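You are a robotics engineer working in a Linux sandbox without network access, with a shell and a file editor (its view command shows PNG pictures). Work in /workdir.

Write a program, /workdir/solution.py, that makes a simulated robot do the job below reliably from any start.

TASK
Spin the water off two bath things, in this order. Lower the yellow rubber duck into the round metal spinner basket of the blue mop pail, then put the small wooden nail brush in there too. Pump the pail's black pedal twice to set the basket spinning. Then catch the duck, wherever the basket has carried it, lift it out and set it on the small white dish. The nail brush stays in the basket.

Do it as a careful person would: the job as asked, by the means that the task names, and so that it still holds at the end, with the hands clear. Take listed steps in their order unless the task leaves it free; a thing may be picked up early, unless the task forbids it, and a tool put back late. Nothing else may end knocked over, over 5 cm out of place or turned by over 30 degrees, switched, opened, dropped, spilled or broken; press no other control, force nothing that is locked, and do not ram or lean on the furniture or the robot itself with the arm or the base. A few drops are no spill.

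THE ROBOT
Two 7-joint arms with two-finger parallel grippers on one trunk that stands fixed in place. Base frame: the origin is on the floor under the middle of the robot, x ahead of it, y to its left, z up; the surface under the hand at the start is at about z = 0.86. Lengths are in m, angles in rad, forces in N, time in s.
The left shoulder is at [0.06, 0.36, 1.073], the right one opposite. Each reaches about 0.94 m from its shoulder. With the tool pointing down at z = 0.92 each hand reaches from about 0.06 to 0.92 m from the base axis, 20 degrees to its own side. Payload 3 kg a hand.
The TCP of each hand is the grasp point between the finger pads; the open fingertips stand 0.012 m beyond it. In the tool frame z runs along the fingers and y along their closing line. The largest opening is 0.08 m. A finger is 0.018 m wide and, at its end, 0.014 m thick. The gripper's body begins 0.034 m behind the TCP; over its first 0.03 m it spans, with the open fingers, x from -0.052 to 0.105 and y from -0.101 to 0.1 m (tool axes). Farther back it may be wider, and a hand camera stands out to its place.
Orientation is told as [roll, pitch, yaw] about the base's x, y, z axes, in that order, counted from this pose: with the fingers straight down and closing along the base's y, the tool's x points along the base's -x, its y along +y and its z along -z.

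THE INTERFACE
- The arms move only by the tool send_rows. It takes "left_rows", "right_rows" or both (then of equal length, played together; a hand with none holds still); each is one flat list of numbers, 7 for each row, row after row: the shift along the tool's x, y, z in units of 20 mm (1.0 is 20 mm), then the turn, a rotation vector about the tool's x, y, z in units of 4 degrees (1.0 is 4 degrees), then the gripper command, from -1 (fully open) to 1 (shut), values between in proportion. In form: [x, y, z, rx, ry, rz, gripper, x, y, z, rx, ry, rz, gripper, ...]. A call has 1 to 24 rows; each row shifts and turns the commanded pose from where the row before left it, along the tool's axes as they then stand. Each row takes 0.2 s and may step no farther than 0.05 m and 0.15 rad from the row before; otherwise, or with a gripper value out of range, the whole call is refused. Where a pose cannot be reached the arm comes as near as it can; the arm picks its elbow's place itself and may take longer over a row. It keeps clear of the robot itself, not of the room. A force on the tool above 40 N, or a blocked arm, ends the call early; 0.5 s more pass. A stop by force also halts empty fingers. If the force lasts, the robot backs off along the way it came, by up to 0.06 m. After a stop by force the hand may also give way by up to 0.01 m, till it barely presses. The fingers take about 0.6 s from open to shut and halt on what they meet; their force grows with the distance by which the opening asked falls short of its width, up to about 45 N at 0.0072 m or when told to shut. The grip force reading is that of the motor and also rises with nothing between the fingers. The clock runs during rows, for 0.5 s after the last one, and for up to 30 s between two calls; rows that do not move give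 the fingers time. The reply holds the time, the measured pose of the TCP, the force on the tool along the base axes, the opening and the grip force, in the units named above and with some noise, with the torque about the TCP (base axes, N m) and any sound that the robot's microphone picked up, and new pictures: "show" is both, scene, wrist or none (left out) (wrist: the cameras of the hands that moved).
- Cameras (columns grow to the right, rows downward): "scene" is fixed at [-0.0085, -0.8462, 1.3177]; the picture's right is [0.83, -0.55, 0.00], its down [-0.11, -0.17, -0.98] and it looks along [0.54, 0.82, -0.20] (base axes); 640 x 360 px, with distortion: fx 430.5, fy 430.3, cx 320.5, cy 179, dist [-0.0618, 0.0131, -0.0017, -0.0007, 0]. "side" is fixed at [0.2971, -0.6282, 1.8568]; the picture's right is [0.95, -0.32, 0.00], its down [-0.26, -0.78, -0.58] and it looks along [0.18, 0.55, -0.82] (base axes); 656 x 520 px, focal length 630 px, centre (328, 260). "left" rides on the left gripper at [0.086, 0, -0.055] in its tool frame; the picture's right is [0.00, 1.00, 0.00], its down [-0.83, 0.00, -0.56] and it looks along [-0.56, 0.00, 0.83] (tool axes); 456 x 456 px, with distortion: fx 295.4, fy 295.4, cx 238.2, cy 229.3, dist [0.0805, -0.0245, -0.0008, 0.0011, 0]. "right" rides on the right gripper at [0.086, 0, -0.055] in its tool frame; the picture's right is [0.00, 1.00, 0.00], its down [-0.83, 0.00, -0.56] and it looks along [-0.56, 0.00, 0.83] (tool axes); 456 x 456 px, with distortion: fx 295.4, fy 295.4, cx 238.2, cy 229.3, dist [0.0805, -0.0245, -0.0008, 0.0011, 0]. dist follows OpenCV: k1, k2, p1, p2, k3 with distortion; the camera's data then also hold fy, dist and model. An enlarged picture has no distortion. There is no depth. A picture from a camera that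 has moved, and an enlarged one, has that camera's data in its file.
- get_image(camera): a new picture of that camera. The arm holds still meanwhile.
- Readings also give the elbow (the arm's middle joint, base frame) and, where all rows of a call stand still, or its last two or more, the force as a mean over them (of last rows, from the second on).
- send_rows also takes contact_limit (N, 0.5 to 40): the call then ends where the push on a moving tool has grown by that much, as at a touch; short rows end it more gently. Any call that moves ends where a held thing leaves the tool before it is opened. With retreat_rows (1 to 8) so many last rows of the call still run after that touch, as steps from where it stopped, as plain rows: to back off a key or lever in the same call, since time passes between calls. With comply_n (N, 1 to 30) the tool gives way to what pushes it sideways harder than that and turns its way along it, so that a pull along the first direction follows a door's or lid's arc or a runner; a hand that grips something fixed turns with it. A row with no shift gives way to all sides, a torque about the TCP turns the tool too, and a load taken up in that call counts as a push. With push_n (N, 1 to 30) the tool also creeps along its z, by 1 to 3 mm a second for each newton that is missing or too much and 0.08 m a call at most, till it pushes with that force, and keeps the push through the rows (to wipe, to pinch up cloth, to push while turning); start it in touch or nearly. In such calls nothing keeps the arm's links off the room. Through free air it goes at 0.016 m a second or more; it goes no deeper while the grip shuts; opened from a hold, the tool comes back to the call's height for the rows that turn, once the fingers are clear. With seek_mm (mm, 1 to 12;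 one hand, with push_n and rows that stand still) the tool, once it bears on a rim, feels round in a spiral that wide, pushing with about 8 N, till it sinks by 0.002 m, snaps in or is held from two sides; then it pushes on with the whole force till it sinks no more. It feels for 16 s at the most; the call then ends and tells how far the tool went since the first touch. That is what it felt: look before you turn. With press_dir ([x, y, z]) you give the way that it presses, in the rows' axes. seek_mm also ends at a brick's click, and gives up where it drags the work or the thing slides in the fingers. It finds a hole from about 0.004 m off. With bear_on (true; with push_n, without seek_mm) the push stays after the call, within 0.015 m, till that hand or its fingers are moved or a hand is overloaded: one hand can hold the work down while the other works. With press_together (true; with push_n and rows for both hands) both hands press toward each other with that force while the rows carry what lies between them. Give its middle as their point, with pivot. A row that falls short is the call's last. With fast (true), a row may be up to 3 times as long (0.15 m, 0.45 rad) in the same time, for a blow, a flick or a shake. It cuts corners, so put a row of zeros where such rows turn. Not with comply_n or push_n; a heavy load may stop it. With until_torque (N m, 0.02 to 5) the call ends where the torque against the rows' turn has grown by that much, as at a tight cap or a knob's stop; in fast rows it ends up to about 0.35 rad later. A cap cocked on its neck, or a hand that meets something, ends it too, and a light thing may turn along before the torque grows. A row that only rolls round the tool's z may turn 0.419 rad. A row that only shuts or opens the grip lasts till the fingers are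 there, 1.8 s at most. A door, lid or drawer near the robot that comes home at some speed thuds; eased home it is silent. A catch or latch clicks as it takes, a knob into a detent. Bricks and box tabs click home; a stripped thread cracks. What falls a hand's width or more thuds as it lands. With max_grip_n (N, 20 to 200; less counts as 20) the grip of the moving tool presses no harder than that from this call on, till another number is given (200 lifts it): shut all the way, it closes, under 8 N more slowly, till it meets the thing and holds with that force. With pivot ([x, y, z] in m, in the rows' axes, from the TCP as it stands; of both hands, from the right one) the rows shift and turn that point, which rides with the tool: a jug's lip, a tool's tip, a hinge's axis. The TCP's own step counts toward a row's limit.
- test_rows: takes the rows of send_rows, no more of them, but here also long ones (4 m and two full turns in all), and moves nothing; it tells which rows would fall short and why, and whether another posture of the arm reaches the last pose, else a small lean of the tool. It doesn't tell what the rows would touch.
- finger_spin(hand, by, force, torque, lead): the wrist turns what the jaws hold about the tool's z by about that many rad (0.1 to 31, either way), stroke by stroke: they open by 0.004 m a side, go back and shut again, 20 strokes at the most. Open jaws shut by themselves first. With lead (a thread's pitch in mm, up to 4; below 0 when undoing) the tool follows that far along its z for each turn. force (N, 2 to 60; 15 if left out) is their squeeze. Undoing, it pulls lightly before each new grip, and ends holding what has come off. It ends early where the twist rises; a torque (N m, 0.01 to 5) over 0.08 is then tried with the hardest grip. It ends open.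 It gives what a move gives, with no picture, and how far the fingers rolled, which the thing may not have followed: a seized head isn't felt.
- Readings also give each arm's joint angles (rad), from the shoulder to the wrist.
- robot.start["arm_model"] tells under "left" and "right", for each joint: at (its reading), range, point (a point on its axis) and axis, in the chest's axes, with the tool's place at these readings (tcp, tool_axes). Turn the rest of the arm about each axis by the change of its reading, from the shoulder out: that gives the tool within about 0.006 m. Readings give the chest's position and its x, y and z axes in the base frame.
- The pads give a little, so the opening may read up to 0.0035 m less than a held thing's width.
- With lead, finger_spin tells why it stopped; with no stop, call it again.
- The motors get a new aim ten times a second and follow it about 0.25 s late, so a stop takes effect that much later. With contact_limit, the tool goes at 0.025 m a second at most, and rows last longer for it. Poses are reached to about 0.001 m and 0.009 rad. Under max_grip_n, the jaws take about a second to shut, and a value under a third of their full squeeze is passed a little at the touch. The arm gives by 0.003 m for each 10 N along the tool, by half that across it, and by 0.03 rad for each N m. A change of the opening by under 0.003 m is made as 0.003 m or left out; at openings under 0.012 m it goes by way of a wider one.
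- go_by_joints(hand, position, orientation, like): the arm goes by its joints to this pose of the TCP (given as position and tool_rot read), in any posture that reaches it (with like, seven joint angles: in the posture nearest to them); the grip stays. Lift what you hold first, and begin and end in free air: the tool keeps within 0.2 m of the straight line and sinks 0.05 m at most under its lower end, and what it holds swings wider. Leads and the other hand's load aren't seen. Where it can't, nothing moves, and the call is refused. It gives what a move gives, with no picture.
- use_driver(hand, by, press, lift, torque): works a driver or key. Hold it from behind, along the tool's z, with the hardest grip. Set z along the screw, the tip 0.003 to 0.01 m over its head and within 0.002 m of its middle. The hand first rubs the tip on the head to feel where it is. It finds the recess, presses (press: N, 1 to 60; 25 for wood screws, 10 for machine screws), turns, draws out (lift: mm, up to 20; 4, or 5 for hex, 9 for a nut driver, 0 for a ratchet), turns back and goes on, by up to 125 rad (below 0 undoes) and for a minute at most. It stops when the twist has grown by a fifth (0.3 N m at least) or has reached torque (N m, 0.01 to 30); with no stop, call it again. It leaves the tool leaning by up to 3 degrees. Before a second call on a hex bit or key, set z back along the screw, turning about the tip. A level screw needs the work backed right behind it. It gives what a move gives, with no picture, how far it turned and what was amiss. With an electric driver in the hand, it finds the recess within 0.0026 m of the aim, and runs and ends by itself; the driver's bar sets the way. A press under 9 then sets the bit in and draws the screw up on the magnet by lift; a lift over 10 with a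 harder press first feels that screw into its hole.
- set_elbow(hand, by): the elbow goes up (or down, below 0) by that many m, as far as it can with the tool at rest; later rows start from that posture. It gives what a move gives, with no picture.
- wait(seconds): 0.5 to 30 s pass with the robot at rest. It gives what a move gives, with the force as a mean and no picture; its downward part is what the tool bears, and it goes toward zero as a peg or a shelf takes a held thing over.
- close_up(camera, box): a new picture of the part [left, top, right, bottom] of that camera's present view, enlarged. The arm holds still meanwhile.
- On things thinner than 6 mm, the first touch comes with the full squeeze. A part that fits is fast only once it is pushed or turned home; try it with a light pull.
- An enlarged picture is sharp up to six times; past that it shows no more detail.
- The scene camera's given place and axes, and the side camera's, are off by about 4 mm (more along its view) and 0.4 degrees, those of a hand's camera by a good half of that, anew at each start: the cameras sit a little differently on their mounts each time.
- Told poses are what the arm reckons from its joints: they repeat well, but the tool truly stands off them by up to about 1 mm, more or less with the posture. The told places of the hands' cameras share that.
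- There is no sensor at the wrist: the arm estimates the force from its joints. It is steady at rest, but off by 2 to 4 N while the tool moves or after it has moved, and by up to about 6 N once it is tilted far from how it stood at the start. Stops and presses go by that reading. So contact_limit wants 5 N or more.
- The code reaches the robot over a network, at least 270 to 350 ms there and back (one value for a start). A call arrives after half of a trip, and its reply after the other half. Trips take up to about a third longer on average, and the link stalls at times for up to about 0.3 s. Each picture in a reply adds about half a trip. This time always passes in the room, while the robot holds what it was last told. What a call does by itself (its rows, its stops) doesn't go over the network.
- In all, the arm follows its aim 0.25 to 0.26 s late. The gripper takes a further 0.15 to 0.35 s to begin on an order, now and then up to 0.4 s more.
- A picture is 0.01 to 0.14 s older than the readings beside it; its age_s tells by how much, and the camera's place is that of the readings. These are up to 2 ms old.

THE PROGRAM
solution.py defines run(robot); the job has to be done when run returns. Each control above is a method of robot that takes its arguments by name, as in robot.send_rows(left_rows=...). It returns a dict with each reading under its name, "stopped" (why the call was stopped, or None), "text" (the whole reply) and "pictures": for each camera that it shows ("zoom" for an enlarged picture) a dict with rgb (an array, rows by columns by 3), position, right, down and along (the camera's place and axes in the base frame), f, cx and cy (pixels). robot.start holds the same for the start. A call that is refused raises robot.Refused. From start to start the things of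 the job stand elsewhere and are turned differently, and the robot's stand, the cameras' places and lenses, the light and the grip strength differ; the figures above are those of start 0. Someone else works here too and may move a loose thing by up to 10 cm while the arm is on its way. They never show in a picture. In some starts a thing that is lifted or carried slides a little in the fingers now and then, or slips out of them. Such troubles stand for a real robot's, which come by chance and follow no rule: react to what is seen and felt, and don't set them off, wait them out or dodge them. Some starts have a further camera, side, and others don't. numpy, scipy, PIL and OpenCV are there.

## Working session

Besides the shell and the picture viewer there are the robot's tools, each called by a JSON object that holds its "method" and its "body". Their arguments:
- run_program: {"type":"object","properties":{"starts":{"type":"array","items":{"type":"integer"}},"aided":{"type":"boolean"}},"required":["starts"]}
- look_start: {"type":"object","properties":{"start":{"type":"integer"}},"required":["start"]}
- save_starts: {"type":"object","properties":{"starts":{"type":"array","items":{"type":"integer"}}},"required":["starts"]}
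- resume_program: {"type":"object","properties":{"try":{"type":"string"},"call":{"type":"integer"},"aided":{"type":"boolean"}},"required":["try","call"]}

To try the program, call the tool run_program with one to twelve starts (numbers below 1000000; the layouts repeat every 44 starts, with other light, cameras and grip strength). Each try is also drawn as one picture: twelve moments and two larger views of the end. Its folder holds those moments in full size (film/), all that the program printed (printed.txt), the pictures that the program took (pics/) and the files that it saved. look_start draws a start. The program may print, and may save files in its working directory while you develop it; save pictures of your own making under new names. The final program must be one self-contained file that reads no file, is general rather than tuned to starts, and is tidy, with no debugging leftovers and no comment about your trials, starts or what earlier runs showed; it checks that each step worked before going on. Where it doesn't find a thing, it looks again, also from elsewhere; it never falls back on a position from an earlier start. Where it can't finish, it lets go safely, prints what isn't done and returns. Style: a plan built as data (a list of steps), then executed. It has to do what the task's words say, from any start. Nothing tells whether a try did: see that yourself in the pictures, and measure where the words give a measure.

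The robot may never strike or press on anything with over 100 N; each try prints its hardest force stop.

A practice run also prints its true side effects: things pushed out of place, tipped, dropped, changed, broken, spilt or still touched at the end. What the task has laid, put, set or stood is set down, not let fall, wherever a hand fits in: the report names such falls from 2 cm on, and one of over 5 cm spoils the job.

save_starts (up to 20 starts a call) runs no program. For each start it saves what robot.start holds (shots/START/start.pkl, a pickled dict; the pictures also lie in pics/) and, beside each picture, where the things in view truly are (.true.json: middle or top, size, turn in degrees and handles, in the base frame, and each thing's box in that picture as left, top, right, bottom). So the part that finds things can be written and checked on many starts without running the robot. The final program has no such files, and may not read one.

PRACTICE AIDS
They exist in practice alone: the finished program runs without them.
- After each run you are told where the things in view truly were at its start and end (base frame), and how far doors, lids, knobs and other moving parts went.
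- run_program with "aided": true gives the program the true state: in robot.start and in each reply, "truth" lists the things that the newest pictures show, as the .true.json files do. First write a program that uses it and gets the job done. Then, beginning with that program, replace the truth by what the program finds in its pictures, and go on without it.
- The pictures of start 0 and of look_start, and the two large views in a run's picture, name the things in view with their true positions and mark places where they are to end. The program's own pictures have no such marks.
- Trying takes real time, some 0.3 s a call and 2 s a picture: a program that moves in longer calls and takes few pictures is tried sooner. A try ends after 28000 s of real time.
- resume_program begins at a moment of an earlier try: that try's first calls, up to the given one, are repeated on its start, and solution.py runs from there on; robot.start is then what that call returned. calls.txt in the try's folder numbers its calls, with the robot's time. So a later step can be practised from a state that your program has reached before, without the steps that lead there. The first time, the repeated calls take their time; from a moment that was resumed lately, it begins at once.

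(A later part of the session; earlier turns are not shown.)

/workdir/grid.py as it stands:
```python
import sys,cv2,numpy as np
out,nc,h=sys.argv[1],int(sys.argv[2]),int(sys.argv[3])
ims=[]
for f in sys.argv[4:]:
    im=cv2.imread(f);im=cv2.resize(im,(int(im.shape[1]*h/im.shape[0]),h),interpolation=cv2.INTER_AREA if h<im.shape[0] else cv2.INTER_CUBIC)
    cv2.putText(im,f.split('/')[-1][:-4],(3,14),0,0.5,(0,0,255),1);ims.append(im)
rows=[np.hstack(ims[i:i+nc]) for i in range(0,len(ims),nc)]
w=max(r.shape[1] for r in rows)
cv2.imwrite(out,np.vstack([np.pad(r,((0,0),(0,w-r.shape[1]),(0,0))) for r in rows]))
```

```bash
cd /workdir && cat src/e_arm.py src/f_planner.py
```

```text
# -------------------------------------------------------------------------------- arms

FINGER = np.array([[0, 0.007, 0.004, 0.009], [0, 0.009, -0.009, 0.011], [0, 0.013, -0.023, 0.013]])
PALM = np.vstack([balls([x, -0.093, -0.042], [x, 0.093, -0.042], 0.008, 11) for x in (-0.01, 0.01)])
HAND = np.vstack([PALM,
                  balls([0, -0.081, -0.06], [0, 0.081, -0.06], 0.02, 7),
                  balls([0, -0.072, -0.09], [0, 0.072, -0.09], 0.028, 5),
                  balls([0.05, 0, -0.075], [0.09, 0, -0.065], 0.022, 3),
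                  balls([-0.037, -0.012, -0.062], [-0.037, 0.012, -0.062], 0.018, 2),
                  balls([0, 0, -0.135], [0, 0, -0.25], 0.05, 3)])
# Balls along the forearm: distance back from the wrist, offset toward the other arm, radius.
FOREARM = np.array([[0, 0, 0.064], [0, 0.07, 0.066], [0.07, 0.085, 0.055], [0.14, 0.07, 0.06],
                    [0.2, 0.02, 0.08], [0.28, 0, 0.085], [0.36, 0, 0.09]])


class Arm:
    """One arm: what it can reach, the room it takes, and its moves."""

    UPPER, FORE, ELBOW_OFFSET = 0.3266, 0.3928, np.radians(12.1)
    MAX_SPAN, MIN_RADIUS, MAX_TWIST = 0.705, 0.32, 2.62

    def __init__(self, robot, side):
        self.robot, self.side = robot, side
        self.sign = 1 if side == "left" else -1
        start = robot.start
        self.shoulder = start["chest position"] + np.dot(start["arm_model"][side]["point"][1], start["chest axes"])
        self.camera = Camera()
        self.read(start)
        self.goal, self.opening = self.pose, WIDE_OPEN

    def wrist(self, poses):
        """Where the wrist joint is, and the direction from it to the tool's axis."""
        along = axis(poses, 2)
        hub = origin(poses) - 0.207 * along
        outward = unit(hub - self.shoulder - along * dot(hub - self.shoulder, along)[..., None])
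        return hub - 0.088 * outward, outward

    def span(self, poses):
        return length(self.wrist(poses)[0] - self.shoulder)

    def twist(self, poses):
        """How far the last joint stands from the middle of its range."""
        outward, facing = self.wrist(poses)[1], -axis(poses, 0)
        angle = np.arctan2(dot(facing, np.cross(outward, axis(poses, 2))), dot(facing, outward))
        return wrap(angle + self.sign * np.pi / 4)

    def strain(self, poses):
        """A cost for awkward poses; infinite for those out of reach."""
        span, twist = self.span(poses), abs(self.twist(poses))
        outward = unit((origin(poses) - self.shoulder) * FLAT)
        lean = axis(poses, 2) * FLAT
        other_lean = lean - outward * np.maximum(dot(lean, outward), 0)[..., None]
        cost = 0.6 * ramp(span, 0.67, self.MAX_SPAN) + 0.05 * twist + length(lean) + 2 * dot(other_lean, other_lean)
        return np.where((span < self.MAX_SPAN) & (twist < self.MAX_TWIST) & (length(other_lean) < 0.6)
                        & (apart(origin(poses), self.shoulder) > self.MIN_RADIUS), cost, np.inf)

    def eased(self, poses):
        """The poses, with the fingers swung outward where the arm would else be too short."""
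        hinge = np.cross(unit((origin(poses) - self.shoulder) * FLAT), UP)
        for _ in range(3):
            lean = np.clip((self.span(poses) - self.MAX_SPAN) / 0.2, 0, 0.4)
            poses = moved_to(turn(hinge, lean) @ poses, origin(poses))
        return poses

    def bulk(self, poses, openings):
        """Centres and radii of balls that cover the fingers, the hand and the forearm."""
        fingers = [placed(poses, FINGER[:, :3] * [1, side, 1]) + (side * axis(poses, 1) * openings[..., None] / 2)[..., None, :]
                   for side in (-1, 1)]
        wrist = self.wrist(poses)[0][..., None, :]
        span, chord = length(wrist - self.shoulder)[..., None], unit(wrist - self.shoulder)
        bend = np.arccos(np.clip((span ** 2 + self.FORE ** 2 - self.UPPER ** 2) / (2 * span * self.FORE), -1, 1))
        across = unit(np.cross(chord, UP))
        back = np.cross(across, chord) * np.sin(bend + self.ELBOW_OFFSET) - chord * np.cos(bend + self.ELBOW_OFFSET)
        forearm = wrist + back * FOREARM[:, :1] + self.sign * across * FOREARM[:, 1:2]
        return (np.concatenate(fingers + [placed(poses, HAND[:, :3]), forearm], axis=-2),
                np.r_[FINGER[:, 3], FINGER[:, 3], HAND[:, 3], FOREARM[:, 2]])

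    def read(self, reply):
        self.reply = reply
        self.pose = shift(np.array(reply[self.side + "_position"]))
        self.pose[:3, :3] = Rotation.from_euler("xyz", reply[self.side + "_tool_rot"]).as_matrix() @ np.diag([-1, 1, -1])
        self.width = reply[self.side + "_grip_width"]

    @property
    def holding(self):
        return self.opening == 0 and self.width > 0.025 and self.reply[self.side + "_grip_force"] > 6

    def view(self, overview=False):
        """The hand camera's picture from the last reply."""
        picture = self.reply.get("pictures", {}).get(self.side) or self.robot.get_image(camera=self.side)["pictures"][self.side]
        return self.camera.view(picture, self.width, overview)

    def follow(self, poses, speed=0.18, rest=0, **options):
        """Plays rows through the poses, then rests for some rows; tells whether the tool got there."""
        grip, rows, waypoints = 1 - 2 * self.opening / WIDE_OPEN, [], []
        here = self.goal
        for there in poses:
            spin = Rotation.from_matrix(here[:3, :3].T @ there[:3, :3]).as_rotvec()
            step = origin(there) - origin(here)
            count = int(max(length(step) / (0.2 * speed), length(spin) / 0.14) + 0.999) or 1
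            for _ in range(count):
                rows.append([*(step @ here[:3, :3] / count / 0.02), *(spin / count / np.radians(4)), grip])
                here = shift(step / count) @ here @ turn(spin / count)
                waypoints.append(here)
        rows += [[0] * 6 + [grip]] * rest
        waypoints += [here] * rest
        for first in range(0, len(rows), 24):
            last = min(first + 24, len(rows))
            call = {key: value for key, value in options.items() if key != "show" or last == len(rows)}
            call[self.side + "_rows"] = [float(number) for row in rows[first:last] for number in row]
            self.read(self.robot.send_rows(**call))
            self.goal = waypoints[last - 1]
            if self.reply["stopped"] or length(origin(self.pose) - origin(self.goal)) > 0.02:
                self.goal = self.pose
                return False
        return True

    def move(self, poses, **options):
        if not self.follow(poses, **options):
            raise Setback(self.reply["stopped"] or f"the {self.side} arm fell short")

    def set_fingers(self, opening, **options):
        self.opening = opening
        self.move([], rest=7 if opening == 0 else 5, **options)

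    def route(self, goal):
        """Poses from here to the goal that keep the last joint within its range."""
        def split(pose):
            hinge = np.cross(axis(pose, 2), UP)
            lean = unit(hinge) * np.arccos(np.clip(-pose[2, 2], -1, 1))
            heading = bearing(-axis(turn(-lean) @ pose, 0))
            twist = wrap(heading - bearing(origin(pose) - self.shoulder) + self.sign * np.pi / 4)
            return np.r_[origin(pose), lean, twist - self.sign * np.pi / 4]

        start, end = split(self.goal), split(goal)
        count = int(max(length((end - start)[:3]) / 0.03, length((end - start)[3:]) / 0.12)) + 1
        mix = np.linspace(start, end, count + 1)[1:]
        spokes = (mix[:, :3] - self.shoulder) * FLAT
        positions = mix[:, :3] + unit(spokes) * np.maximum(self.MIN_RADIUS - length(spokes), 0)[:, None]
        return self.eased(shift(positions) @ turn(mix[:, 3:6]) @ tool_pose(bearing(spokes) + mix[:, 6]))

    def travel(self, goal, **options):
        self.move(self.route(self.eased(goal)), rest=2, **options)

    def park(self):
        outward = self.sign * np.pi / 4
        goal = moved_to(tool_pose(outward), (self.shoulder + 0.36 * axis(turn(UP, outward), 0)) * FLAT + UP * (TRAVEL_HEIGHT + 0.06))
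        if length(origin(goal) - origin(self.pose)) > 0.01:
            self.travel(goal)


# ---------------------------------------------------------------------------- planning

HEADINGS = around(24)
PITCHES = np.arange(-4, 9) * 0.15


@dataclass
class Choice:
    """A pose for a hand, with its cost; thing is where the thing in that hand then is."""
    cost: float = np.inf
    arm: Arm = None
    tool: np.ndarray = None
    opening: float = WIDE_OPEN
    thing: np.ndarray = None


def only(allowed):
    return np.where(allowed, 0.0, np.inf)


def cheapest(costs, extra, bound=np.inf):
    """Index and sum of the least cost plus extra cost under the bound; extra is asked only as needed."""
    order, best = np.argsort(costs), None
    for first in range(0, len(order), 120):
        batch = order[first:first + 120]
        batch = batch[costs[batch] < bound]
        if not len(batch):
            break
        totals = costs[batch] + extra(batch)
        if totals.min() < bound:
            best, bound = batch[totals.argmin()], totals.min()
    return best, bound


def duck_grips(pose):
    """Tool poses, openings, costs and the duck's poses once gripped: by its head or, lying, by its body."""
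    heading, pitch, depth = combinations(bearing(axis(pose, 0)) + HEADINGS, PITCHES, [0.004, 0.007])
    tools = tool_pose(heading, pitch)
    head, body = placed(pose, np.array([DUCK_HEAD, [-0.014, 0, 0.021]]))
    closing, approach = axis(tools, 1) @ pose[:3, :3], axis(tools, 2) @ pose[:3, :3]
    by_head = only((abs(closing[:, 2]) < 0.2) & (approach[:, 2] < -0.8)) + 0.5 * closing[:, 0] ** 4
    by_body = only((abs(closing[:, 2]) > 0.95) & (abs(pitch) < 0.35)) + 1.0
    grips = np.r_[moved_to(tools, head - axis(tools, 2) * depth[:, None]),
                  moved_to(tools, body + UP * (0.017 + depth[:, None]))]
    costs = np.r_[by_head, by_body] + np.tile(150 * (depth - 0.004), 2)
    return grips, np.full(len(grips), 0.072), costs, np.broadcast_to(pose, grips.shape)


def brush_grips(pose):
    """The same for the brush: across its top; jaws that come askew turn it most of the way."""
    yaw = bearing(axis(pose, 0))
    heading, pitch, along = combinations(yaw + HEADINGS, PITCHES[abs(PITCHES) < 0.5],
                                         [-0.032, -0.025, -0.013, 0, 0.013, 0.025, 0.032])
    skew = wrap(2 * (heading - yaw)) / 2
    points = origin(pose) + np.outer(along, axis(pose, 0)) + 0.016 * UP
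    openings = np.minimum((0.036 + 0.018 * abs(np.sin(skew))) / np.cos(np.minimum(abs(skew), 1)) + 0.022, WIDE_OPEN)
    swing = turn(UP, skew - np.clip(0.4 * skew, -0.27, 0.27))
    costs = only(abs(skew) < 0.8) + 1.5 * abs(skew) + 0.5 * ramp(abs(along), 0.025, 0.032)
    return moved_to(tool_pose(heading, pitch), points), openings, costs, shift(points) @ swing @ shift(-points) @ pose


GRIPS = {"duck": duck_grips, "brush": brush_grips}


def pedal_tools(pedal, tools, angle):
    """The tool poses that put the shut fingertips on the pedal's tread when it is down by the angle."""
    tread = pedal @ shift(PEDAL_PIVOT) @ turn(LEFT, angle - PEDAL_SLOPE) @ shift(np.array([0.088, 0, 0.007]))
    return moved_to(tools, origin(tread) - 0.012 * axis(tools, 2))


class Planner:
    """Chooses poses for the hands."""

    def __init__(self, scene, arms):
        self.scene, self.arms = scene, arms

    def above(self, poses, height):
        """The poses raised along their way of approach, which slants away from the pail's wall."""
        spokes = (origin(poses) - self.scene.spot("pail")) * FLAT
        slant = np.interp(length(spokes), [0.05, 0.11, 0.14, 0.3, 0.4], [-2.5, -1, 0.7, 0.3, 0])
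        return shift((UP + spokes * slant[..., None]) * np.asarray(height)[..., None]) @ poses

    def overhead(self, pose):
        return self.above(pose, TRAVEL_HEIGHT - origin(pose)[2])

    def tightness(self, centres, radii, name):
        """A cost for balls that come close to anything but the named thing; infinite where they touch."""
        def cost(gaps, least, ample):
            gap = (gaps - radii).min(axis=(1, 2))
            return only(gap > least) + ramp(gap, ample, 0) ** 2

        spoke, height = apart(centres, self.scene.spot("pail")), centres[..., 2]
        share = ramp(height, COUNTER, PAIL_RIM - 0.0035)
        wall = np.hypot(spoke - np.interp(share, [0, 1], [PAIL_FOOT, PAIL_RADIUS]) + 0.0035,
                        np.maximum(height - PAIL_RIM + 0.0035, 0)) - 0.0035
        inside, over = BASKET_RADIUS - spoke, height - BASKET_RIM
        basket = np.where(spoke < PAIL_FOOT, np.hypot(np.maximum(inside, 0), np.maximum(over, 0)), 1.0)
        total = 3 * cost(wall, 0.002, 0.02) + cost(basket, 0.001, 0.008) + 3 * cost(self.scene.counter.room(centres), 0.004, 0.03)
        for other in self.scene.poses.keys() & GRIPS.keys() - {name}:
            body = SHAPES[other].body
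            gaps = [length(centres - centre) - radius for centre, radius in zip(placed(self.scene.poses[other], body[:, :3]), body[:, 3])]
            total += 2 * cost(np.min(gaps, axis=0), 0.002, 0.015)
        return total

    def crowding(self, arm, tools, openings, name=None, held=None):
        """The tightness for the arm, and for what it holds, on the way down to these poses."""
        path = arm.eased(self.above(tools[:, None], np.array([0, 0.02, 0.05, 0.09, 0.15])))
        centres, radii = arm.bulk(path, np.reshape(openings, (-1, 1)))
        lowest = (centres[:, 0, :, 2] - radii).min(axis=1) - COUNTER
        total = self.tightness(centres, radii, name) + only(lowest > 0.008) + ramp(lowest, 0.02, 0)
        if held is not None:
            body = SHAPES[name].body
            total += self.tightness(placed(path @ held, body[:, :3]), body[:, 3], name)
        return total

    def outlook(self, target, arms, earlier):
        """From where to look at the target: steeply, unhindered, and otherwise than the earlier poses."""
        heading, slant = combinations(HEADINGS, [0.12, 0.27, 0.42, 0.6, 0.8])
        tools = tool_pose(heading, CAMERA_SLANT - 0.2 - slant)
        eyes = placed(tools, CAMERA_PLACE[None])[:, 0]
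        back = np.tan(slant) * (TRAVEL_HEIGHT + eyes[:, 2] - target[2])
        tools = moved_to(tools, (target - eyes - back[:, None] * axis(turn(UP, heading), 0)) * FLAT + UP * TRAVEL_HEIGHT)
        eyes += origin(tools)
        depth = self.scene.counter.depth
        costs = 1.5 * abs(slant - 0.27) + only((depth(origin(tools) - 0.25 * axis(tools, 2)) < 0.29) & (depth(eyes) < 0.4))
        costs += 3 * self.scene.behind_pail(eyes[:, None], target + ring(0.06, 0.0, 12)).mean(axis=1)
        for pose in earlier:
            costs += ramp(abs(wrap(heading - bearing(-axis(pose, 0)))), 1.6, 0)
        choices = []
        for rank, arm in enumerate(arms):
            totals = costs + 0.2 * arm.strain(tools) + 0.12 * abs(arm.twist(tools) - arm.twist(arm.pose)) + 0.6 * rank
            choices.append(Choice(totals.min(), arm, tools[totals.argmin()]))
        return min(choices, key=lambda choice: choice.cost)

    def spots(self, name, onward):
        """Where a thing can be stood on the counter for the onward arm, and a cost for each place."""
        spots = self.scene.counter.free_spots()
        for other in self.scene.poses.keys() - {name}:
            spots = spots[apart(spots, self.scene.spot(other)) > SHAPES[other].radius + 0.06]
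        costs = (3 * ramp(apart(spots, onward.shoulder), 0.7, 0.9) + 2 * ramp(apart(spots, self.scene.spot("pail")), 0.29, 0.19)
                 + ramp(self.scene.counter.depth(spots), 0.1, 0.05) + ramp(self.scene.counter.room(spots + 0.1 * UP), 0.15, 0.05))
        return spots[costs < 4], costs[costs < 4]

    def nearest_arm(self, place):
        return min(self.arms, key=lambda arm: apart(arm.shoulder, self.scene.spot(place)))

    def setting(self, arm, name, held, opening, place, aside=False, bound=np.inf):
        """How the arm best sets what it holds in its place or, with aside, on the counter on the way there."""
        shape, goal = SHAPES[name], self.scene.spot(place)
        in_basket = place == "pail" and not aside
        floor = COUNTER if aside else BASKET_FLOOR if in_basket else DISH_FLOOR

        # For each pitch of the hand: how the thing then hangs, and how far it has left to sink.
        hands = tool_pose(0 * PITCHES, PITCHES)
        things = hands @ held
        rolls, heights = np.array(shape.rests).T
        tilts = np.arccos(np.clip(things[:, 2, 1:3] @ [np.sin(rolls), np.cos(rolls)], -1, 1))
        rest, tilt = tilts.argmin(axis=1), tilts.min(axis=1)
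        level = floor - placed(things, shape.hull)[..., 2].min(axis=1)
        if in_basket:
            level = np.maximum(level, BASKET_RIM + 0.003 - (placed(hands, PALM[:, :3])[..., 2] - PALM[:, 3]).min(axis=1))
        fall = level + shape.centre(things)[:, 2] - floor - (heights + shape.middle[2] * np.cos(rolls))[rest]
        pitch_costs = only((tilt < shape.tilt) & (fall < 0.04)) + 1.3 * (fall / 0.02) ** 2
        if name == "duck":
            pitch_costs += 3 * tilt + (rest > 0) * (2 if aside or in_basket else 20)

        if aside:
            spots, spot_costs = self.spots(name, self.nearest_arm(place))
        elif in_basket:
            along, across = combinations(np.arange(-3, 6) * 0.012, np.arange(-2, 3) * 0.011)
            spots, spot_costs = np.c_[along, across, 0 * along], 0 * along
        else:
            spots, spot_costs = goal[None], np.zeros(1)
        heading, pitch, spot = combinations(HEADINGS, np.flatnonzero(pitch_costs < bound), np.arange(len(spots)))
        if not len(heading):
            return Choice()
        tools = shift(np.outer(level[pitch], UP)) @ turn(UP, heading) @ hands[pitch]
        if in_basket:
            tools = shift(goal * FLAT + placed(turn(UP, heading), spots[spot][:, None])[:, 0]) @ tools
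        else:
            tools = shift((spots[spot] - shape.centre(tools @ held)) * FLAT) @ tools
        things = tools @ held
        centres = shape.centre(things)
        costs = pitch_costs[pitch] + spot_costs[spot] + arm.strain(tools)
        if in_basket and name == "duck":
            # Tail to the wall: the spin then leaves its head near the middle, and the brush has room.
            costs += 40 * abs(apart(centres, goal) - 0.046) + 0.8 * (1 - dot(axis(things, 0), unit((goal - centres) * FLAT)))
        elif aside and name == "brush":
            costs += 1 - abs(dot(axis(things, 0), unit((centres - self.nearest_arm(place).shoulder) * FLAT)))
        best, cost = cheapest(costs, lambda some: self.crowding(arm, tools[some], opening, name, held), bound)
        return Choice() if best is None else Choice(cost, arm, tools[best], opening, things[best])

    def transfer(self, name, place, aside=False, bound=np.inf):
        """The grip and the setting that together cost least, and that cost."""
        tools, openings, costs, things = GRIPS[name](self.scene.poses[name])
        if not self.scene.in_pail(self.scene.spot(name)):
            swung = apart(placed(things, SHAPES[name].body[:, :3]), self.scene.spot("pail")) - SHAPES[name].body[:, 3]
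            costs = costs + 2 * ramp(swung.min(axis=1), PAIL_FOOT + 0.006, PAIL_FOOT - 0.01)
        grips = []
        for arm in self.arms:
            totals = costs + arm.strain(tools)
            some = np.flatnonzero(totals < bound)
            if len(some):
                totals = totals[some] + self.crowding(arm, tools[some], openings[some], name)
                grips += [Choice(total, arm, tools[i], openings[i], things[i]) for total, i in zip(totals, some)]
        best = (bound, None, None)
        for grip in sorted(grips, key=lambda choice: choice.cost):
            if grip.cost + 0.5 >= best[0]:
                break
            held = np.linalg.inv(grip.tool) @ grip.thing
            setting = self.setting(grip.arm, name, held, 0.058, place, aside, best[0] - grip.cost - 0.1)
            if setting.arm:
                best = (grip.cost + setting.cost, grip, setting)
        return best

    def next_move(self, name, place):
        """A grip for taking the thing to its place, and whether it first goes aside onto the counter."""
        direct, grip, _ = self.transfer(name, place)
        if direct > 4:
            first, side_grip, setting = self.transfer(name, place, aside=True, bound=direct - 2)
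            if side_grip:
                before = self.scene.poses[name]
                self.scene.poses[name] = setting.thing
                onward = self.transfer(name, place, bound=direct - first + 1)[1]
                self.scene.poses[name] = before
                if onward or not grip:
                    return side_grip, True
        if not grip:
            raise Setback(f"no safe grip on the {name} was found")
        return grip, False

    def pedal_press(self):
        """The arm and the hand's turn for pressing the pedal, with the fingertips on its tread."""
        pedal = self.scene.poses["pedal"]
        heading, pitch = combinations(bearing(-axis(pedal, 0)) + np.linspace(-0.6, 0.6, 5), [-0.45, -0.3, -0.15])
        top, bottom = (pedal_tools(pedal, tool_pose(heading, pitch), angle) for angle in (0.0, PEDAL_TRAVEL))
        choices = []
        for arm in self.arms:
            costs = arm.strain(top) + arm.strain(bottom) + self.crowding(arm, top, 0.0) + self.crowding(arm, bottom, 0.0)
            costs += 4 * abs(pitch + 0.3) + dot(axis(top, 1), axis(pedal, 0)) ** 2
            choices.append(Choice(costs.min(), arm, top[costs.argmin()], 0.0))
        best = min(choices, key=lambda choice: choice.cost)
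        if best.cost == np.inf:
            raise Setback("no safe way to the pedal was found")
        return best
```

```bash
cd /workdir && cat src/g_job.py; cat lib.py t12.py tab.py
```

```text
# --------------------------------------------------------------------------------- job

class Job:
    """The robot at work: its checks and actions."""

    GRIP_FORCE = {"duck": 20, "brush": 25}
    HOVER = 0.07

    def __init__(self, robot):
        self.robot = robot
        self.arms = [Arm(robot, side) for side in ("left", "right")]
        self.scene = Scene()
        self.planner = Planner(self.scene, self.arms)
        self.arm = None             # the arm at work; the other one is parked
        self.load = None            # the name of what it holds
        self.held = None            # the pose of that in the tool's frame
        self.aside = False          # whether that is on its way to the counter
        self.strokes = 0
        self.before_spin = None
        self.outlooks, self.views = [], []
        self.start_views = [arm.view(overview=True) for arm in self.arms]
        for view in self.start_views:
            self.scene.counter.carve(view)
        self.start_views += [Camera().view(picture, overview=True)
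                             for name, picture in robot.start["pictures"].items() if name in ("scene", "side")]

    # Moving and looking.

    def use(self, arm):
        for other in self.arms:
            if other is not arm:
                other.park()
        self.arm = arm

    def follow_load(self):
        """Keeps the scene up to date with what the hand holds, and notices when that is lost."""
        if self.load:
            self.scene.poses[self.load] = self.arm.pose @ self.held
            if not self.arm.holding:
                raise Setback(f"the {self.load} slipped out of the fingers")

    def column(self, pose, top, bottom):
        """Poses along the way of approach to a pose, from one height above it to another."""
        heights = np.linspace(top, bottom, int(abs(top - bottom) / 0.025) + 2)[1:]
        return self.arm.eased(self.planner.above(pose, heights))

    def lower(self, pose, height, force=8, **options):
        """Feels its way down to a height above the pose; gives how much of the way was left at a touch."""
        start = origin(self.arm.goal)[2] - origin(pose)[2]
        self.arm.follow(self.column(pose, max(start, height), height), rest=1, contact_limit=force, **options)
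        self.follow_load()
        return origin(self.arm.pose)[2] - origin(pose)[2] - height

    def rise(self):
        height = TRAVEL_HEIGHT - origin(self.arm.goal)[2]
        if height > 0.01:
            self.arm.move(self.column(self.arm.goal, 0, height), speed=0.13)
            self.follow_load()

    def look(self, target, arm=None):
        """A view of the target from a new direction, or None if no hand gets near it."""
        arms = [arm] if arm else [self.arm] if self.load else sorted(self.arms, key=lambda each: each is not self.arm)
        choice = self.planner.outlook(target, arms, [pose for aim, pose in self.outlooks[-3:] if apart(aim, target) < 0.1])
        if choice.cost == np.inf:
            return None
        self.use(choice.arm)
        self.arm.travel(choice.tool, show="wrist")
        self.follow_load()
        view = self.arm.view(overview=True)
        self.scene.counter.carve(view)
        self.outlooks.append((target, choice.tool))
        self.views = self.views[-3:] + [view]
        return view

    def aim(self, name, point):
        """What to look at for a thing that may be at the point: all of the basket, if it is in there."""
        if name == "pail" or (name in GRIPS and self.scene.in_pail(point)):
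            return (point if name == "pail" else self.scene.spot("pail")) * FLAT + UP * BASKET_FLOOR
        return point * FLAT + UP * (COUNTER + 0.02)

    def places_for(self, name):
        """Where to look for a thing, the likeliest place first."""
        if name in self.scene.poses:
            near = self.scene.spot(name)
            del self.scene.poses[name]
        else:
            centre = 0.4 * AHEAD if name == "pail" else self.scene.spot("pail")
            guess = self.scene.search(name, self.start_views + self.views, centre, 0.9)
            near = SHAPES[name].centre(guess.pose) if guess.likely else centre
        places = sorted(self.scene.counter.lookouts(), key=lambda place: apart(place, near))
        return [near, near] + ([self.scene.spot("pail")] if name in GRIPS else []) + places

    def confirm(self, name, views):
        """Whether the views show a thing where it was last seen, or a hand's width from there."""
        fit = self.scene.track(name, views)
        if not fit.sure and name in ("pail", "dish"):
            fit = self.scene.search(name, views, self.scene.spot(name), 0.13)
        if fit.sure:
            self.scene.note(name, fit.pose)
        return fit.sure

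    def find(self, name):
        """Looks for a thing until two views from different sides agree on it."""
        for place in self.places_for(name):
            first = self.look(self.aim(name, place))
            if first is None:
                continue
            if name != "pail" and apart(place, self.scene.spot("pail")) < 0.3:
                self.confirm("pail", [first])
            guess = self.scene.search(name, [first], place, 0.25)
            if not guess.likely:
                continue
            spot = SHAPES[name].centre(guess.pose)
            second = self.look(self.aim(name, spot), self.arm)
            fit = self.scene.match(SHAPES[name], [first, second], spot) if second else Fit()
            if fit.sure:
                self.scene.note(name, fit.pose)
                return [first, second]
        raise Failure(f"the {name} was not found")

    def get_ready(self, arm, target):
        """Takes an arm into use; its camera has to have compared a few views of the counter."""
        self.use(arm)
        while len(arm.camera.features) < 3 and self.look(target, arm):
            pass

    def recover(self):
        """After a setback: lets go unless a thing is safely held, and takes the hand up."""
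        if self.arm is None:
            return
        if self.load and not self.arm.holding:
            self.scene.poses[self.load] = self.arm.pose @ self.held
            self.load = None
        if not self.load and 0.01 < self.arm.width and self.arm.opening == 0:
            self.arm.set_fingers(0.07)
        self.rise()

    # Carrying things.

    def approach(self, name, pose, heights):
        """Goes down toward a pose, keeping it on the thing by a look at each height; gives that pose."""
        self.arm.travel(self.planner.overhead(pose))
        for height in heights:
            if self.lower(pose, height, show="wrist") > 0.005:
                raise Setback(f"the hand met something on its way to the {name}")
            fit = self.scene.track(name, [self.arm.view()])
            change = fit.pose @ np.linalg.inv(self.scene.poses[name]) @ pose
            if not fit.likely or apart(origin(change), origin(pose)) > 0.012:
                raise Setback(f"the {name} is no longer where it was")
            self.scene.poses[name], pose = fit.pose, moved_to(pose, origin(change))
        return pose

    def see_load(self, view):
        fit = self.scene.track_in_hand(self.load, self.arm.pose, view)
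        if fit.likely:
            self.held = np.linalg.inv(self.arm.pose) @ fit.pose
            self.follow_load()

    def pick(self, name, grip):
        self.get_ready(grip.arm, self.aim(name, self.scene.spot(name)))
        self.arm.opening = grip.opening
        pose = self.approach(name, grip.tool, [self.HOVER, 0.0])
        if apart(origin(pose), origin(self.arm.goal)) > 0.003:
            self.arm.move([pose], speed=0.02)
        self.arm.set_fingers(0.0, max_grip_n=self.GRIP_FORCE[name])
        if not self.arm.holding or self.arm.width > 0.056:
            raise Setback(f"the fingers didn't close well on the {name}")
        self.load, self.held = name, np.linalg.inv(grip.tool) @ grip.thing
        self.arm.move(self.column(pose, 0, 0.025), speed=0.025, rest=1, show="wrist")
        self.follow_load()
        self.see_load(self.arm.view())
        self.rise()

    def choose_setting(self, place):
        opening = min(self.arm.width + 0.016, WIDE_OPEN)
        for aside in (self.aside, True):
            setting = self.planner.setting(self.arm, self.load, self.held, opening, place, aside)
            if setting.arm:
                self.aside = aside
                return setting
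        raise Setback(f"no safe way to set the {self.load} down was found")

    def set_down(self, place):
        setting = self.choose_setting(place)
        self.arm.travel(self.planner.overhead(setting.tool), show="wrist")
        self.follow_load()
        view = self.arm.view()
        self.see_load(view)
        if not self.aside:
            expected = self.scene.spot(place)
            if not self.confirm(place, [view]):
                self.find(place)
            if apart(self.scene.spot(place), expected) > 0.02:
                raise Setback(f"the {place} is no longer where it was")
        setting = self.choose_setting(place)
        self.arm.travel(self.planner.overhead(setting.tool))
        if self.lower(setting.tool, 0.02, show="wrist") > 0.005:
            raise Setback(f"the hand met something on its way to the {place}")
        if place == "dish" and not self.aside:
            fit = self.scene.track(place, [self.arm.view()])
            if not fit.likely or apart(origin(fit.pose), self.scene.spot(place)) > 0.012:
                raise Setback("the dish is no longer where it was")
        self.lower(setting.tool, -0.001, force=5)
        self.arm.set_fingers(setting.opening)
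        self.load = None
        self.arm.move(self.column(self.arm.goal, 0, 0.04), speed=0.05)
        self.rise()

    def carry(self, name, place):
        if not self.load:
            grip, self.aside = self.planner.next_move(name, place)
            self.pick(name, grip)
        self.set_down(place)

    def lies(self, name, place):
        """Whether the thing is seen to lie in the pail's basket, or to stand on the dish."""
        if self.load:
            return False
        views = self.find(name)
        if place == "pail":
            return self.scene.in_pail(self.scene.spot(name))
        if apart(self.scene.spot(name), self.scene.spot(place)) < 0.1 and not self.confirm(place, views):
            self.find(place)
        return apart(self.scene.spot(name), self.scene.spot(place)) < 0.02 and self.scene.poses[name][2, 2] > 0.9

    # Pumping.

    def find_pedal(self):
        """Looks round the pail for its pedal, then at the pedal itself."""
        views = self.find("pail")
        for side in np.cross(UP, self.scene.counter.inward) * [[-1], [1]]:
            guess = self.scene.search_pedal(views + self.start_views)
            target = PEDAL.centre(guess.pose) if guess.likely else self.scene.spot("pail") + 0.22 * side + 0.1 * UP
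            views = [view for view in (self.look(target), self.look(target)) if view]
            fit = self.scene.search_pedal(views)
            if fit.sure:
                self.scene.note("pedal", fit.pose)
                return
        raise Setback("the pedal was not found")

    def pump(self, count):
        if self.strokes >= count:
            raise Failure("the pedal was pumped, but the basket didn't turn")
        if self.before_spin is None:
            self.find("duck")
            self.before_spin = np.linalg.inv(self.scene.poses["pail"]) @ self.scene.poses["duck"]
        self.find_pedal()
        press = self.planner.pedal_press()
        self.get_ready(press.arm, self.scene.spot("pedal"))
        self.arm.opening = 0.0
        self.approach("pedal", press.tool, [self.HOVER, 0.012])

        def arc(*shares):
            return [pedal_tools(self.scene.poses["pedal"], press.tool, share * PEDAL_TRAVEL) for share in shares]

        self.arm.move(arc(-0.1), speed=0.03)
        while self.strokes < count:
            self.arm.follow(arc(0.15, 0.45, 0.72, 0.93, 1.06), speed=0.2)
            if origin(self.arm.pose)[2] > origin(arc(0.93)[0])[2] and not self.arm.reply["stopped"]:
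                self.arm.follow(arc(1.14))
            pressed = origin(self.arm.pose)[2] < origin(arc(0.85)[0])[2]
            self.strokes += pressed
            self.arm.move(arc(0.7, 0.4, 0.1, -0.1), speed=0.2)
            if not pressed:
                raise Setback("the pedal didn't go all the way down")
        self.rise()

    def spun(self, count):
        """Whether all strokes are made and the basket has carried the duck round and come to rest."""
        if self.strokes < count:
            return False
        self.robot.wait(seconds=5)
        for _ in range(10):
            self.find("duck")
            seen = self.scene.poses["duck"]
            self.arm.move([], rest=5, show="wrist")
            fit = self.scene.track("duck", [self.arm.view()])
            if fit.likely and apart(origin(fit.pose), origin(seen)) < 0.004:
                change = np.linalg.inv(self.scene.poses["pail"] @ self.before_spin) @ seen
                return length(origin(change)) > 0.005 or change[0, 0] < 0.99
        raise Failure("the basket didn't come to rest")

    # Beginning and end.

    def known(self, *names):
        return all(name in self.scene.poses for name in names)

    def survey(self, *names):
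        for name in names:
            if not self.known(name):
                self.find(name)

    def hands_clear(self):
        return self.arm is None

    def withdraw(self):
        self.use(None)

    def give_up(self):
        """Sets down what is held, on the counter if it can, and takes the hands away."""
        self.recover()
        if self.load:
            self.aside = True
            self.set_down("pail")
        self.withdraw()


@dataclass
class Step:
    """A part of the job: the action is repeated until the check holds."""
    what: str
    check: Callable
    action: Callable
    arguments: tuple = ()


PLAN = [
    Step("find the things", Job.known, Job.survey, ("pail", "dish", "brush")),
    Step("lower the duck into the basket", Job.lies, Job.carry, ("duck", "pail")),
    Step("put the brush into the basket", Job.lies, Job.carry, ("brush", "pail")),
    Step("pump the pedal twice and let the basket spin", Job.spun, Job.pump, (2,)),
    Step("set the duck on the dish", Job.lies, Job.carry, ("duck", "dish")),
    Step("leave the brush in the basket", Job.lies, Job.carry, ("brush", "pail")),
    Step("take the hands away", Job.hands_clear, Job.withdraw),
]
ATTEMPTS = 12


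def perform(job, step):
    troubled = False
    for _ in range(ATTEMPTS):
        try:
            if troubled:
                job.recover()
            troubled = False
            if step.check(job, *step.arguments):
                return
            step.action(job, *step.arguments)
        except Setback as setback:
            print(f"{step.what}: {setback}; trying again")
            troubled = True
    raise Failure("too many attempts went wrong")


def run(robot):
    job = Job(robot)
    for index, step in enumerate(PLAN):
        try:
            perform(job, step)
            print(f"done: {step.what}")
        except (Failure, robot.Refused) as failure:
            print(f"stopped: {failure}")
            for left in PLAN[index:-1]:
                print(f"not done: {left.what}")
            try:
                job.give_up()
            except (Setback, Failure, robot.Refused) as trouble:
                print(f"not done: {PLAN[-1].what} ({trouble})")
            return
import pickle,json,cv2,numpy as np
def load(s):
    d=pickle.load(open(f'shots/{s}/start.pkl','rb'))
    t=json.load(open(f'shots/{s}/pics/000_left.true.json'))['things']
    return d,truth(t)
def truth(t):
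    def g(n,k):
        l=[x for x in t if x['name']==n and k in x]
        return l[0] if l else None
    return dict(duck=g('rubber duck','yaw'),brush=g('nail brush','yaw'),dish=g('tablet dish','yaw'),basket=g('mop spinner basket','top'),pedal=g('mop pail pedal','pivot'),spin=g('mop spinner basket','now'))
def loadpic(path):
    c=json.load(open(path[:-4]+'.json'))
    c={k:(np.array(v) if isinstance(v,list) else v) for k,v in c.items()}
    c['rgb']=cv2.imread(path)[:,:,::-1].copy()
    return c
def proj(c,P):
    P=np.asarray(P,float)-c['position']
    z=P@c['along'];x=P@c['right']/z;y=P@c['down']/z
    k1,k2,p1,p2,k3=c.get('dist',np.zeros(5)) if c.get('dist') is not None else np.zeros(5)
    r2=x*x+y*y;g=1+r2*(k1+r2*(k2+r2*k3))
    xd=x*g+2*p1*x*y+p2*(r2+2*x*x);yd=y*g+p1*(r2+2*y*y)+2*p2*x*y
    return np.stack([c['cx']+c['f']*xd,c['cy']+c.get('fy',c['f'])*yd],-1)
def rays(c,uv):
    uv=np.asarray(uv,float)
    xd=(uv[...,0]-c['cx'])/c['f'];yd=(uv[...,1]-c['cy'])/c.get('fy',c['f'])
    k1,k2,p1,p2,k3=c.get('dist',np.zeros(5)) if c.get('dist') is not None else np.zeros(5)
    x,y=xd,yd
    for _ in range(8):
        r2=x*x+y*y;g=1+r2*(k1+r2*(k2+r2*k3))
        x=(xd-2*p1*x*y-p2*(r2+2*x*x))/g;y=(yd-p1*(r2+2*y*y)-2*p2*x*y)/g
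    d=x[...,None]*c['right']+y[...,None]*c['down']+c['along']
    return d/np.linalg.norm(d,axis=-1,keepdims=True)
def circle(c,r,z,n=90):
    a=np.linspace(0,2*np.pi,n,endpoint=False)
    return np.stack([c[0]+r*np.cos(a),c[1]+r*np.sin(a),np.full(n,z)],1)
def crop(c,P,half,k,marks=()):
    u=proj(c,P);x0=int(u[0]-half);y0=int(u[1]-half)
    M=np.array([[k,0,-k*x0+(k-1)/2],[0,k,-k*y0+(k-1)/2]],float)
    im=cv2.warpAffine(c['rgb'][:,:,::-1],M,(int(2*half*k),int(2*half*k)),flags=cv2.INTER_CUBIC)
    for pts,col in marks:
        for q in np.atleast_2d(proj(c,pts)):
            q=M[:,:2]@q+M[:,2]
            cv2.circle(im,(int(round(q[0])),int(round(q[1]))),1,col,-1)
    return im
import sys,time,os,lib
from sol import *
class R:pass
starts=[int(x) for x in sys.argv[1:]] or sorted(int(x) for x in os.listdir('shots'))
for s in starts:
    d,t=lib.load(s);t0=time.time()
    if s%2:del d['pictures']['side']
    r=R();r.start=d;job=Job(r);sc=job.scene;views=job.start_views
    ax=np.array(t['pedal']['axis']);b=np.array(t['basket']['top'])
    out=f'{s:2d} edge {np.degrees(bearing(sc.counter.inward)-bearing(ax)):4.0f} {sc.counter.depth(b):.3f}'
    for name,key in(('pail','basket'),('dish','dish'),('brush','brush'),('duck','duck')):
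        tp=np.array(t[key]['top' if name=='pail' else 'centre'])
        f=sc.search(name,views,np.array([0.4,0,0]) if name=='pail' else sc.spot('pail'),0.9);pose=f.pose
        if pose is None:out+=f' | {name} none';continue
        if f.likely:sc.note(name,pose)
        out+=f' | {name} {f.score:.2f} {apart(origin(pose),tp)*1e3:6.1f}'
    f=sc.search_pedal(views);out+=f' | pedal {f.score:.2f} {np.degrees(wrap(bearing(axis(f.pose,0))-bearing(ax)+np.pi/2)):.1f}'
    print(out,f'{time.time()-t0:.1f}s',flush=True)
import pickle,json,glob,sys,os
for s in sorted(int(x) for x in os.listdir('shots')):
    d=pickle.load(open(f'shots/{s}/start.pkl','rb'))
    t=json.load(open(f'shots/{s}/pics/000_left.true.json'))['things']
    g=lambda n,k:[x for x in t if x['name']==n and k in x][0]
    du=g('rubber duck','yaw');b=g('nail brush','yaw');di=g('tablet dish','yaw');ba=g('mop spinner basket','top');p=g('mop pail pedal','pivot')
    f=lambda v:'(%.2f,%.2f)'%tuple(v[:2])
    print(s,'L',f(d['left_position']),'R',f(d['right_position']),'z%.2f'%du['foot_top_z'][0],'bask',f(ba['top']),int(ba['yaw']),'ped',f(p['handles'][0]),'duck',f(du['centre']),int(du['yaw']),'br',f(b['centre']),int(b['yaw']),'dish',f(di['centre']),'side' in d['pictures'], 'ch%.2f'%d['chest position'][2], du['size'] if du['size']!=[0.086,0.068,0.075] else '')
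```

```bash
cd /workdir && python3 tab.py && python3 grid.py view/a.png 4 330 shots/2/pics/000_left.png shots/2/pics/000_right.png shots/14/pics/000_left.png shots/14/pics/000_right.png shots/17/pics/000_left.png shots/17/pics/000_right.png shots/21/pics/000_left.png shots/21/pics/000_right.png shots/44/pics/000_left.png shots/44/pics/000_right.png shots/0/pics/000_left.png shots/0/pics/000_right.png
```

```text
0 L (0.50,0.12) R (0.55,-0.33) z0.86 bask (0.53,-0.20) 1 ped (0.53,-0.45) duck (0.45,0.01) 42 br (0.47,0.14) -25 dish (0.58,0.38) True ch1.07 
1 L (0.46,0.15) R (0.45,-0.18) z0.86 bask (0.53,-0.20) 1 ped (0.53,-0.45) duck (0.44,0.13) 32 br (0.57,0.30) 14 dish (0.60,0.42) True ch1.07 
2 L (0.45,0.18) R (0.59,-0.24) z0.86 bask (0.53,-0.10) 1 ped (0.53,-0.34) duck (0.53,0.14) 89 br (0.43,0.10) -94 dish (0.49,0.35) True ch1.07 
3 L (0.45,0.19) R (0.51,-0.15) z0.86 bask (0.73,-0.15) 1 ped (0.73,-0.40) duck (0.73,0.17) -90 br (0.63,0.26) 47 dish (0.73,0.41) True ch1.07 
4 L (0.42,0.24) R (0.48,-0.10) z0.86 bask (0.68,-0.05) 1 ped (0.68,-0.29) duck (0.75,0.17) -167 br (0.59,0.23) -48 dish (0.71,0.47) True ch1.07 
5 L (0.58,0.31) R (0.56,-0.18) z0.86 bask (0.73,-0.10) 1 ped (0.73,-0.34) duck (0.82,0.15) 167 br (0.64,0.34) -160 dish (0.73,0.52) True ch1.07 
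6 L (0.50,0.17) R (0.55,-0.26) z0.86 bask (0.73,-0.20) 1 ped (0.73,-0.45) duck (0.63,0.04) -95 br (0.73,-0.01) -177 dish (0.65,0.27) True ch1.07 
7 L (0.50,0.21) R (0.55,-0.25) z0.86 bask (0.48,-0.15) 1 ped (0.48,-0.40) duck (0.54,0.07) 100 br (0.39,0.07) -87 dish (0.53,0.43) True ch1.07 
8 L (0.45,0.32) R (0.47,-0.11) z0.86 bask (0.73,-0.10) 1 ped (0.73,-0.34) duck (0.80,0.31) 83 br (0.64,0.30) 68 dish (0.78,0.49) True ch1.07 
9 L (0.45,0.17) R (0.54,-0.23) z0.86 bask (0.73,-0.15) 1 ped (0.73,-0.40) duck (0.78,0.11) 158 br (0.72,0.34) 10 dish (0.72,0.48) True ch1.07 
10 L (0.52,0.17) R (0.55,-0.35) z0.86 bask (0.53,-0.20) 1 ped (0.53,-0.45) duck (0.60,0.12) 179 br (0.60,-0.01) 171 dish (0.46,0.39) True ch1.07 
11 L (0.52,0.25) R (0.52,-0.22) z0.86 bask (0.73,-0.10) 1 ped (0.73,-0.34) duck (0.75,0.22) -22 br (0.77,0.11) 178 dish (0.77,0.49) True ch1.07 
12 L (0.50,0.28) R (0.48,-0.08) z0.86 bask (0.68,-0.05) 1 ped (0.68,-0.29) duck (0.71,0.23) -38 br (0.58,0.38) 108 dish (0.70,0.41) True ch1.07 
13 L (0.52,0.36) R (0.55,-0.16) z0.86 bask (0.58,-0.05) 1 ped (0.58,-0.29) duck (0.70,0.22) -110 br (0.53,0.19) 1 dish (0.56,0.38) True ch1.07 
14 L (0.59,0.20) R (0.44,-0.20) z0.86 bask (0.48,-0.15) 1 ped (0.48,-0.40) duck (0.54,0.06) 96 br (0.38,0.12) -76 dish (0.41,0.37) True ch1.07 
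15 L (0.49,0.28) R (0.44,-0.20) z0.86 bask (0.73,-0.10) 1 ped (0.73,-0.34) duck (0.65,0.21) 102 br (0.69,0.09) 31 dish (0.69,0.41) True ch1.07 
16 L (0.53,0.23) R (0.46,-0.14) z0.86 bask (0.43,-0.10) 1 ped (0.43,-0.34) duck (0.46,0.21) 120 br (0.40,0.10) 148 dish (0.48,0.43) True ch1.07 
17 L (0.40,0.42) R (0.34,0.02) z0.86 bask (0.59,0.45) 46 ped (0.76,0.27) duck (0.50,0.66) -140 br (0.29,0.66) 83 dish (0.18,0.76) True ch1.07 
18 L (0.33,-0.07) R (0.42,-0.44) z0.86 bask (0.45,-0.59) -44 ped (0.27,-0.76) duck (0.72,-0.42) -73 br (0.60,-0.37) 160 dish (0.77,-0.22) True ch1.07 
19 L (0.46,0.15) R (0.43,-0.23) z0.86 bask (0.63,-0.20) 1 ped (0.63,-0.45) duck (0.64,0.01) -157 br (0.69,0.29) -70 dish (0.72,0.15) True ch1.07 
20 L (0.44,0.21) R (0.47,-0.12) z0.86 bask (0.68,-0.05) 1 ped (0.68,-0.29) duck (0.74,0.18) 149 br (0.61,0.19) 65 dish (0.65,0.60) True ch1.07 
21 L (0.50,0.27) R (0.46,-0.16) z0.86 bask (0.43,-0.10) 1 ped (0.43,-0.34) duck (0.43,0.31) -9 br (0.36,0.13) -86 dish (0.47,0.45) True ch1.07 
22 L (0.51,0.24) R (0.45,-0.18) z0.86 bask (0.48,-0.15) 1 ped (0.48,-0.40) duck (0.55,0.05) 84 br (0.38,0.29) -88 dish (0.50,0.33) True ch1.07 
23 L (0.50,0.22) R (0.60,-0.15) z0.86 bask (0.78,-0.05) 1 ped (0.78,-0.29) duck (0.88,0.27) -53 br (0.71,0.18) 159 dish (0.71,0.36) True ch1.07 
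24 L (0.51,0.22) R (0.48,-0.25) z0.86 bask (0.48,-0.15) 1 ped (0.48,-0.40) duck (0.44,0.16) 109 br (0.50,0.07) 166 dish (0.43,0.48) True ch1.07 
25 L (0.41,-0.00) R (0.45,-0.48) z0.86 bask (0.52,-0.59) -44 ped (0.34,-0.76) duck (0.81,-0.41) -40 br (0.64,-0.32) 53 dish (0.76,-0.23) True ch1.07 
26 L (0.41,0.27) R (0.47,-0.11) z0.86 bask (0.68,-0.05) 1 ped (0.68,-0.29) duck (0.75,0.26) 44 br (0.59,0.16) -59 dish (0.74,0.51) True ch1.07 
27 L (0.43,0.22) R (0.47,-0.10) z0.86 bask (0.48,-0.15) 1 ped (0.48,-0.40) duck (0.53,0.21) -19 br (0.42,0.31) 124 dish (0.47,0.45) True ch1.07 
28 L (0.47,0.12) R (0.47,-0.22) z0.86 bask (0.53,-0.20) 1 ped (0.53,-0.45) duck (0.44,0.25) 84 br (0.45,-0.02) -174 dish (0.54,0.37) True ch1.07 
29 L (0.46,0.48) R (0.33,0.04) z0.86 bask (0.62,0.41) 46 ped (0.80,0.24) duck (0.44,0.53) -3 br (0.21,0.72) 21 dish (0.12,0.84) True ch1.07 
30 L (0.49,0.21) R (0.51,-0.18) z0.86 bask (0.68,-0.15) 1 ped (0.68,-0.40) duck (0.63,0.27) 10 br (0.70,0.16) -140 dish (0.72,0.43) True ch1.07 
31 L (0.58,0.29) R (0.56,-0.25) z0.86 bask (0.73,-0.10) 1 ped (0.73,-0.34) duck (0.80,0.17) -23 br (0.67,0.14) 4 dish (0.75,0.49) True ch1.07 
32 L (0.50,0.15) R (0.50,-0.26) z0.86 bask (0.68,-0.15) 1 ped (0.68,-0.40) duck (0.75,0.11) 161 br (0.64,0.08) 63 dish (0.74,0.41) True ch1.07 
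33 L (0.45,0.18) R (0.43,-0.22) z0.86 bask (0.48,-0.15) 1 ped (0.48,-0.40) duck (0.58,0.12) -180 br (0.41,0.09) 100 dish (0.54,0.28) True ch1.07 
34 L (0.52,0.17) R (0.46,-0.16) z0.86 bask (0.68,-0.15) 1 ped (0.68,-0.40) duck (0.63,0.07) -167 br (0.70,0.18) 144 dish (0.70,0.49) True ch1.07 
35 L (0.46,0.17) R (0.47,-0.27) z0.86 bask (0.48,-0.15) 1 ped (0.48,-0.40) duck (0.55,0.06) -54 br (0.40,0.12) -106 dish (0.45,0.34) True ch1.07 
36 L (0.48,0.22) R (0.53,-0.28) z0.86 bask (0.58,-0.15) 1 ped (0.58,-0.40) duck (0.55,0.31) -138 br (0.57,0.07) 7 dish (0.52,0.16) True ch1.07 
37 L (0.50,0.22) R (0.53,-0.27) z0.86 bask (0.53,-0.10) 1 ped (0.53,-0.34) duck (0.45,0.20) 3 br (0.51,0.10) 27 dish (0.52,0.34) True ch1.07 
38 L (0.45,0.18) R (0.51,-0.20) z0.86 bask (0.48,-0.15) 1 ped (0.48,-0.40) duck (0.55,0.13) 90 br (0.42,0.17) 53 dish (0.47,0.43) True ch1.07 
39 L (0.49,0.24) R (0.46,-0.14) z0.86 bask (0.68,-0.15) 1 ped (0.68,-0.40) duck (0.78,0.09) 45 br (0.67,0.17) 126 dish (0.73,0.48) True ch1.07 
40 L (0.33,-0.05) R (0.44,-0.46) z0.86 bask (0.41,-0.62) -44 ped (0.24,-0.80) duck (0.61,-0.50) 151 br (0.53,-0.45) -144 dish (0.72,-0.23) True ch1.07 
41 L (0.44,0.20) R (0.49,-0.21) z0.86 bask (0.68,-0.10) 1 ped (0.68,-0.34) duck (0.70,0.20) 52 br (0.60,0.32) -114 dish (0.74,0.37) True ch1.07 
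42 L (0.49,0.23) R (0.46,-0.15) z0.86 bask (0.73,-0.15) 1 ped (0.73,-0.40) duck (0.72,0.12) -159 br (0.64,0.33) -53 dish (0.80,0.37) True ch1.07 
43 L (0.59,0.38) R (0.51,-0.19) z0.86 bask (0.73,-0.10) 1 ped (0.73,-0.34) duck (0.75,0.31) 156 br (0.64,0.14) -143 dish (0.68,0.46) True ch1.07 
44 L (0.55,0.16) R (0.48,-0.29) z0.86 bask (0.53,-0.20) 1 ped (0.53,-0.45) duck (0.45,0.01) 42 br (0.47,0.14) -25 dish (0.58,0.38) True ch1.07 
45 L (0.46,0.17) R (0.54,-0.18) z0.86 bask (0.53,-0.20) 1 ped (0.53,-0.45) duck (0.44,0.13) 32 br (0.57,0.30) 14 dish (0.60,0.42) True ch1.07 
46 L (0.52,0.28) R (0.47,-0.13) z0.86 bask (0.53,-0.10) 1 ped (0.53,-0.34) duck (0.53,0.14) 89 br (0.43,0.10) -94 dish (0.49,0.35) True ch1.07 
47 L (0.45,0.17) R (0.51,-0.21) z0.86 bask (0.73,-0.15) 1 ped (0.73,-0.40) duck (0.73,0.17) -90 br (0.63,0.26) 47 dish (0.73,0.41) True ch1.07 
61 L (0.31,0.43) R (0.33,0.07) z0.86 bask (0.59,0.45) 46 ped (0.76,0.27) duck (0.50,0.66) -140 br (0.29,0.66) 83 dish (0.18,0.76) True ch1.07 
62 L (0.48,-0.03) R (0.34,-0.46) z0.86 bask (0.45,-0.59) -44 ped (0.27,-0.76) duck (0.72,-0.42) -73 br (0.60,-0.37) 160 dish (0.77,-0.22) True ch1.07 
```

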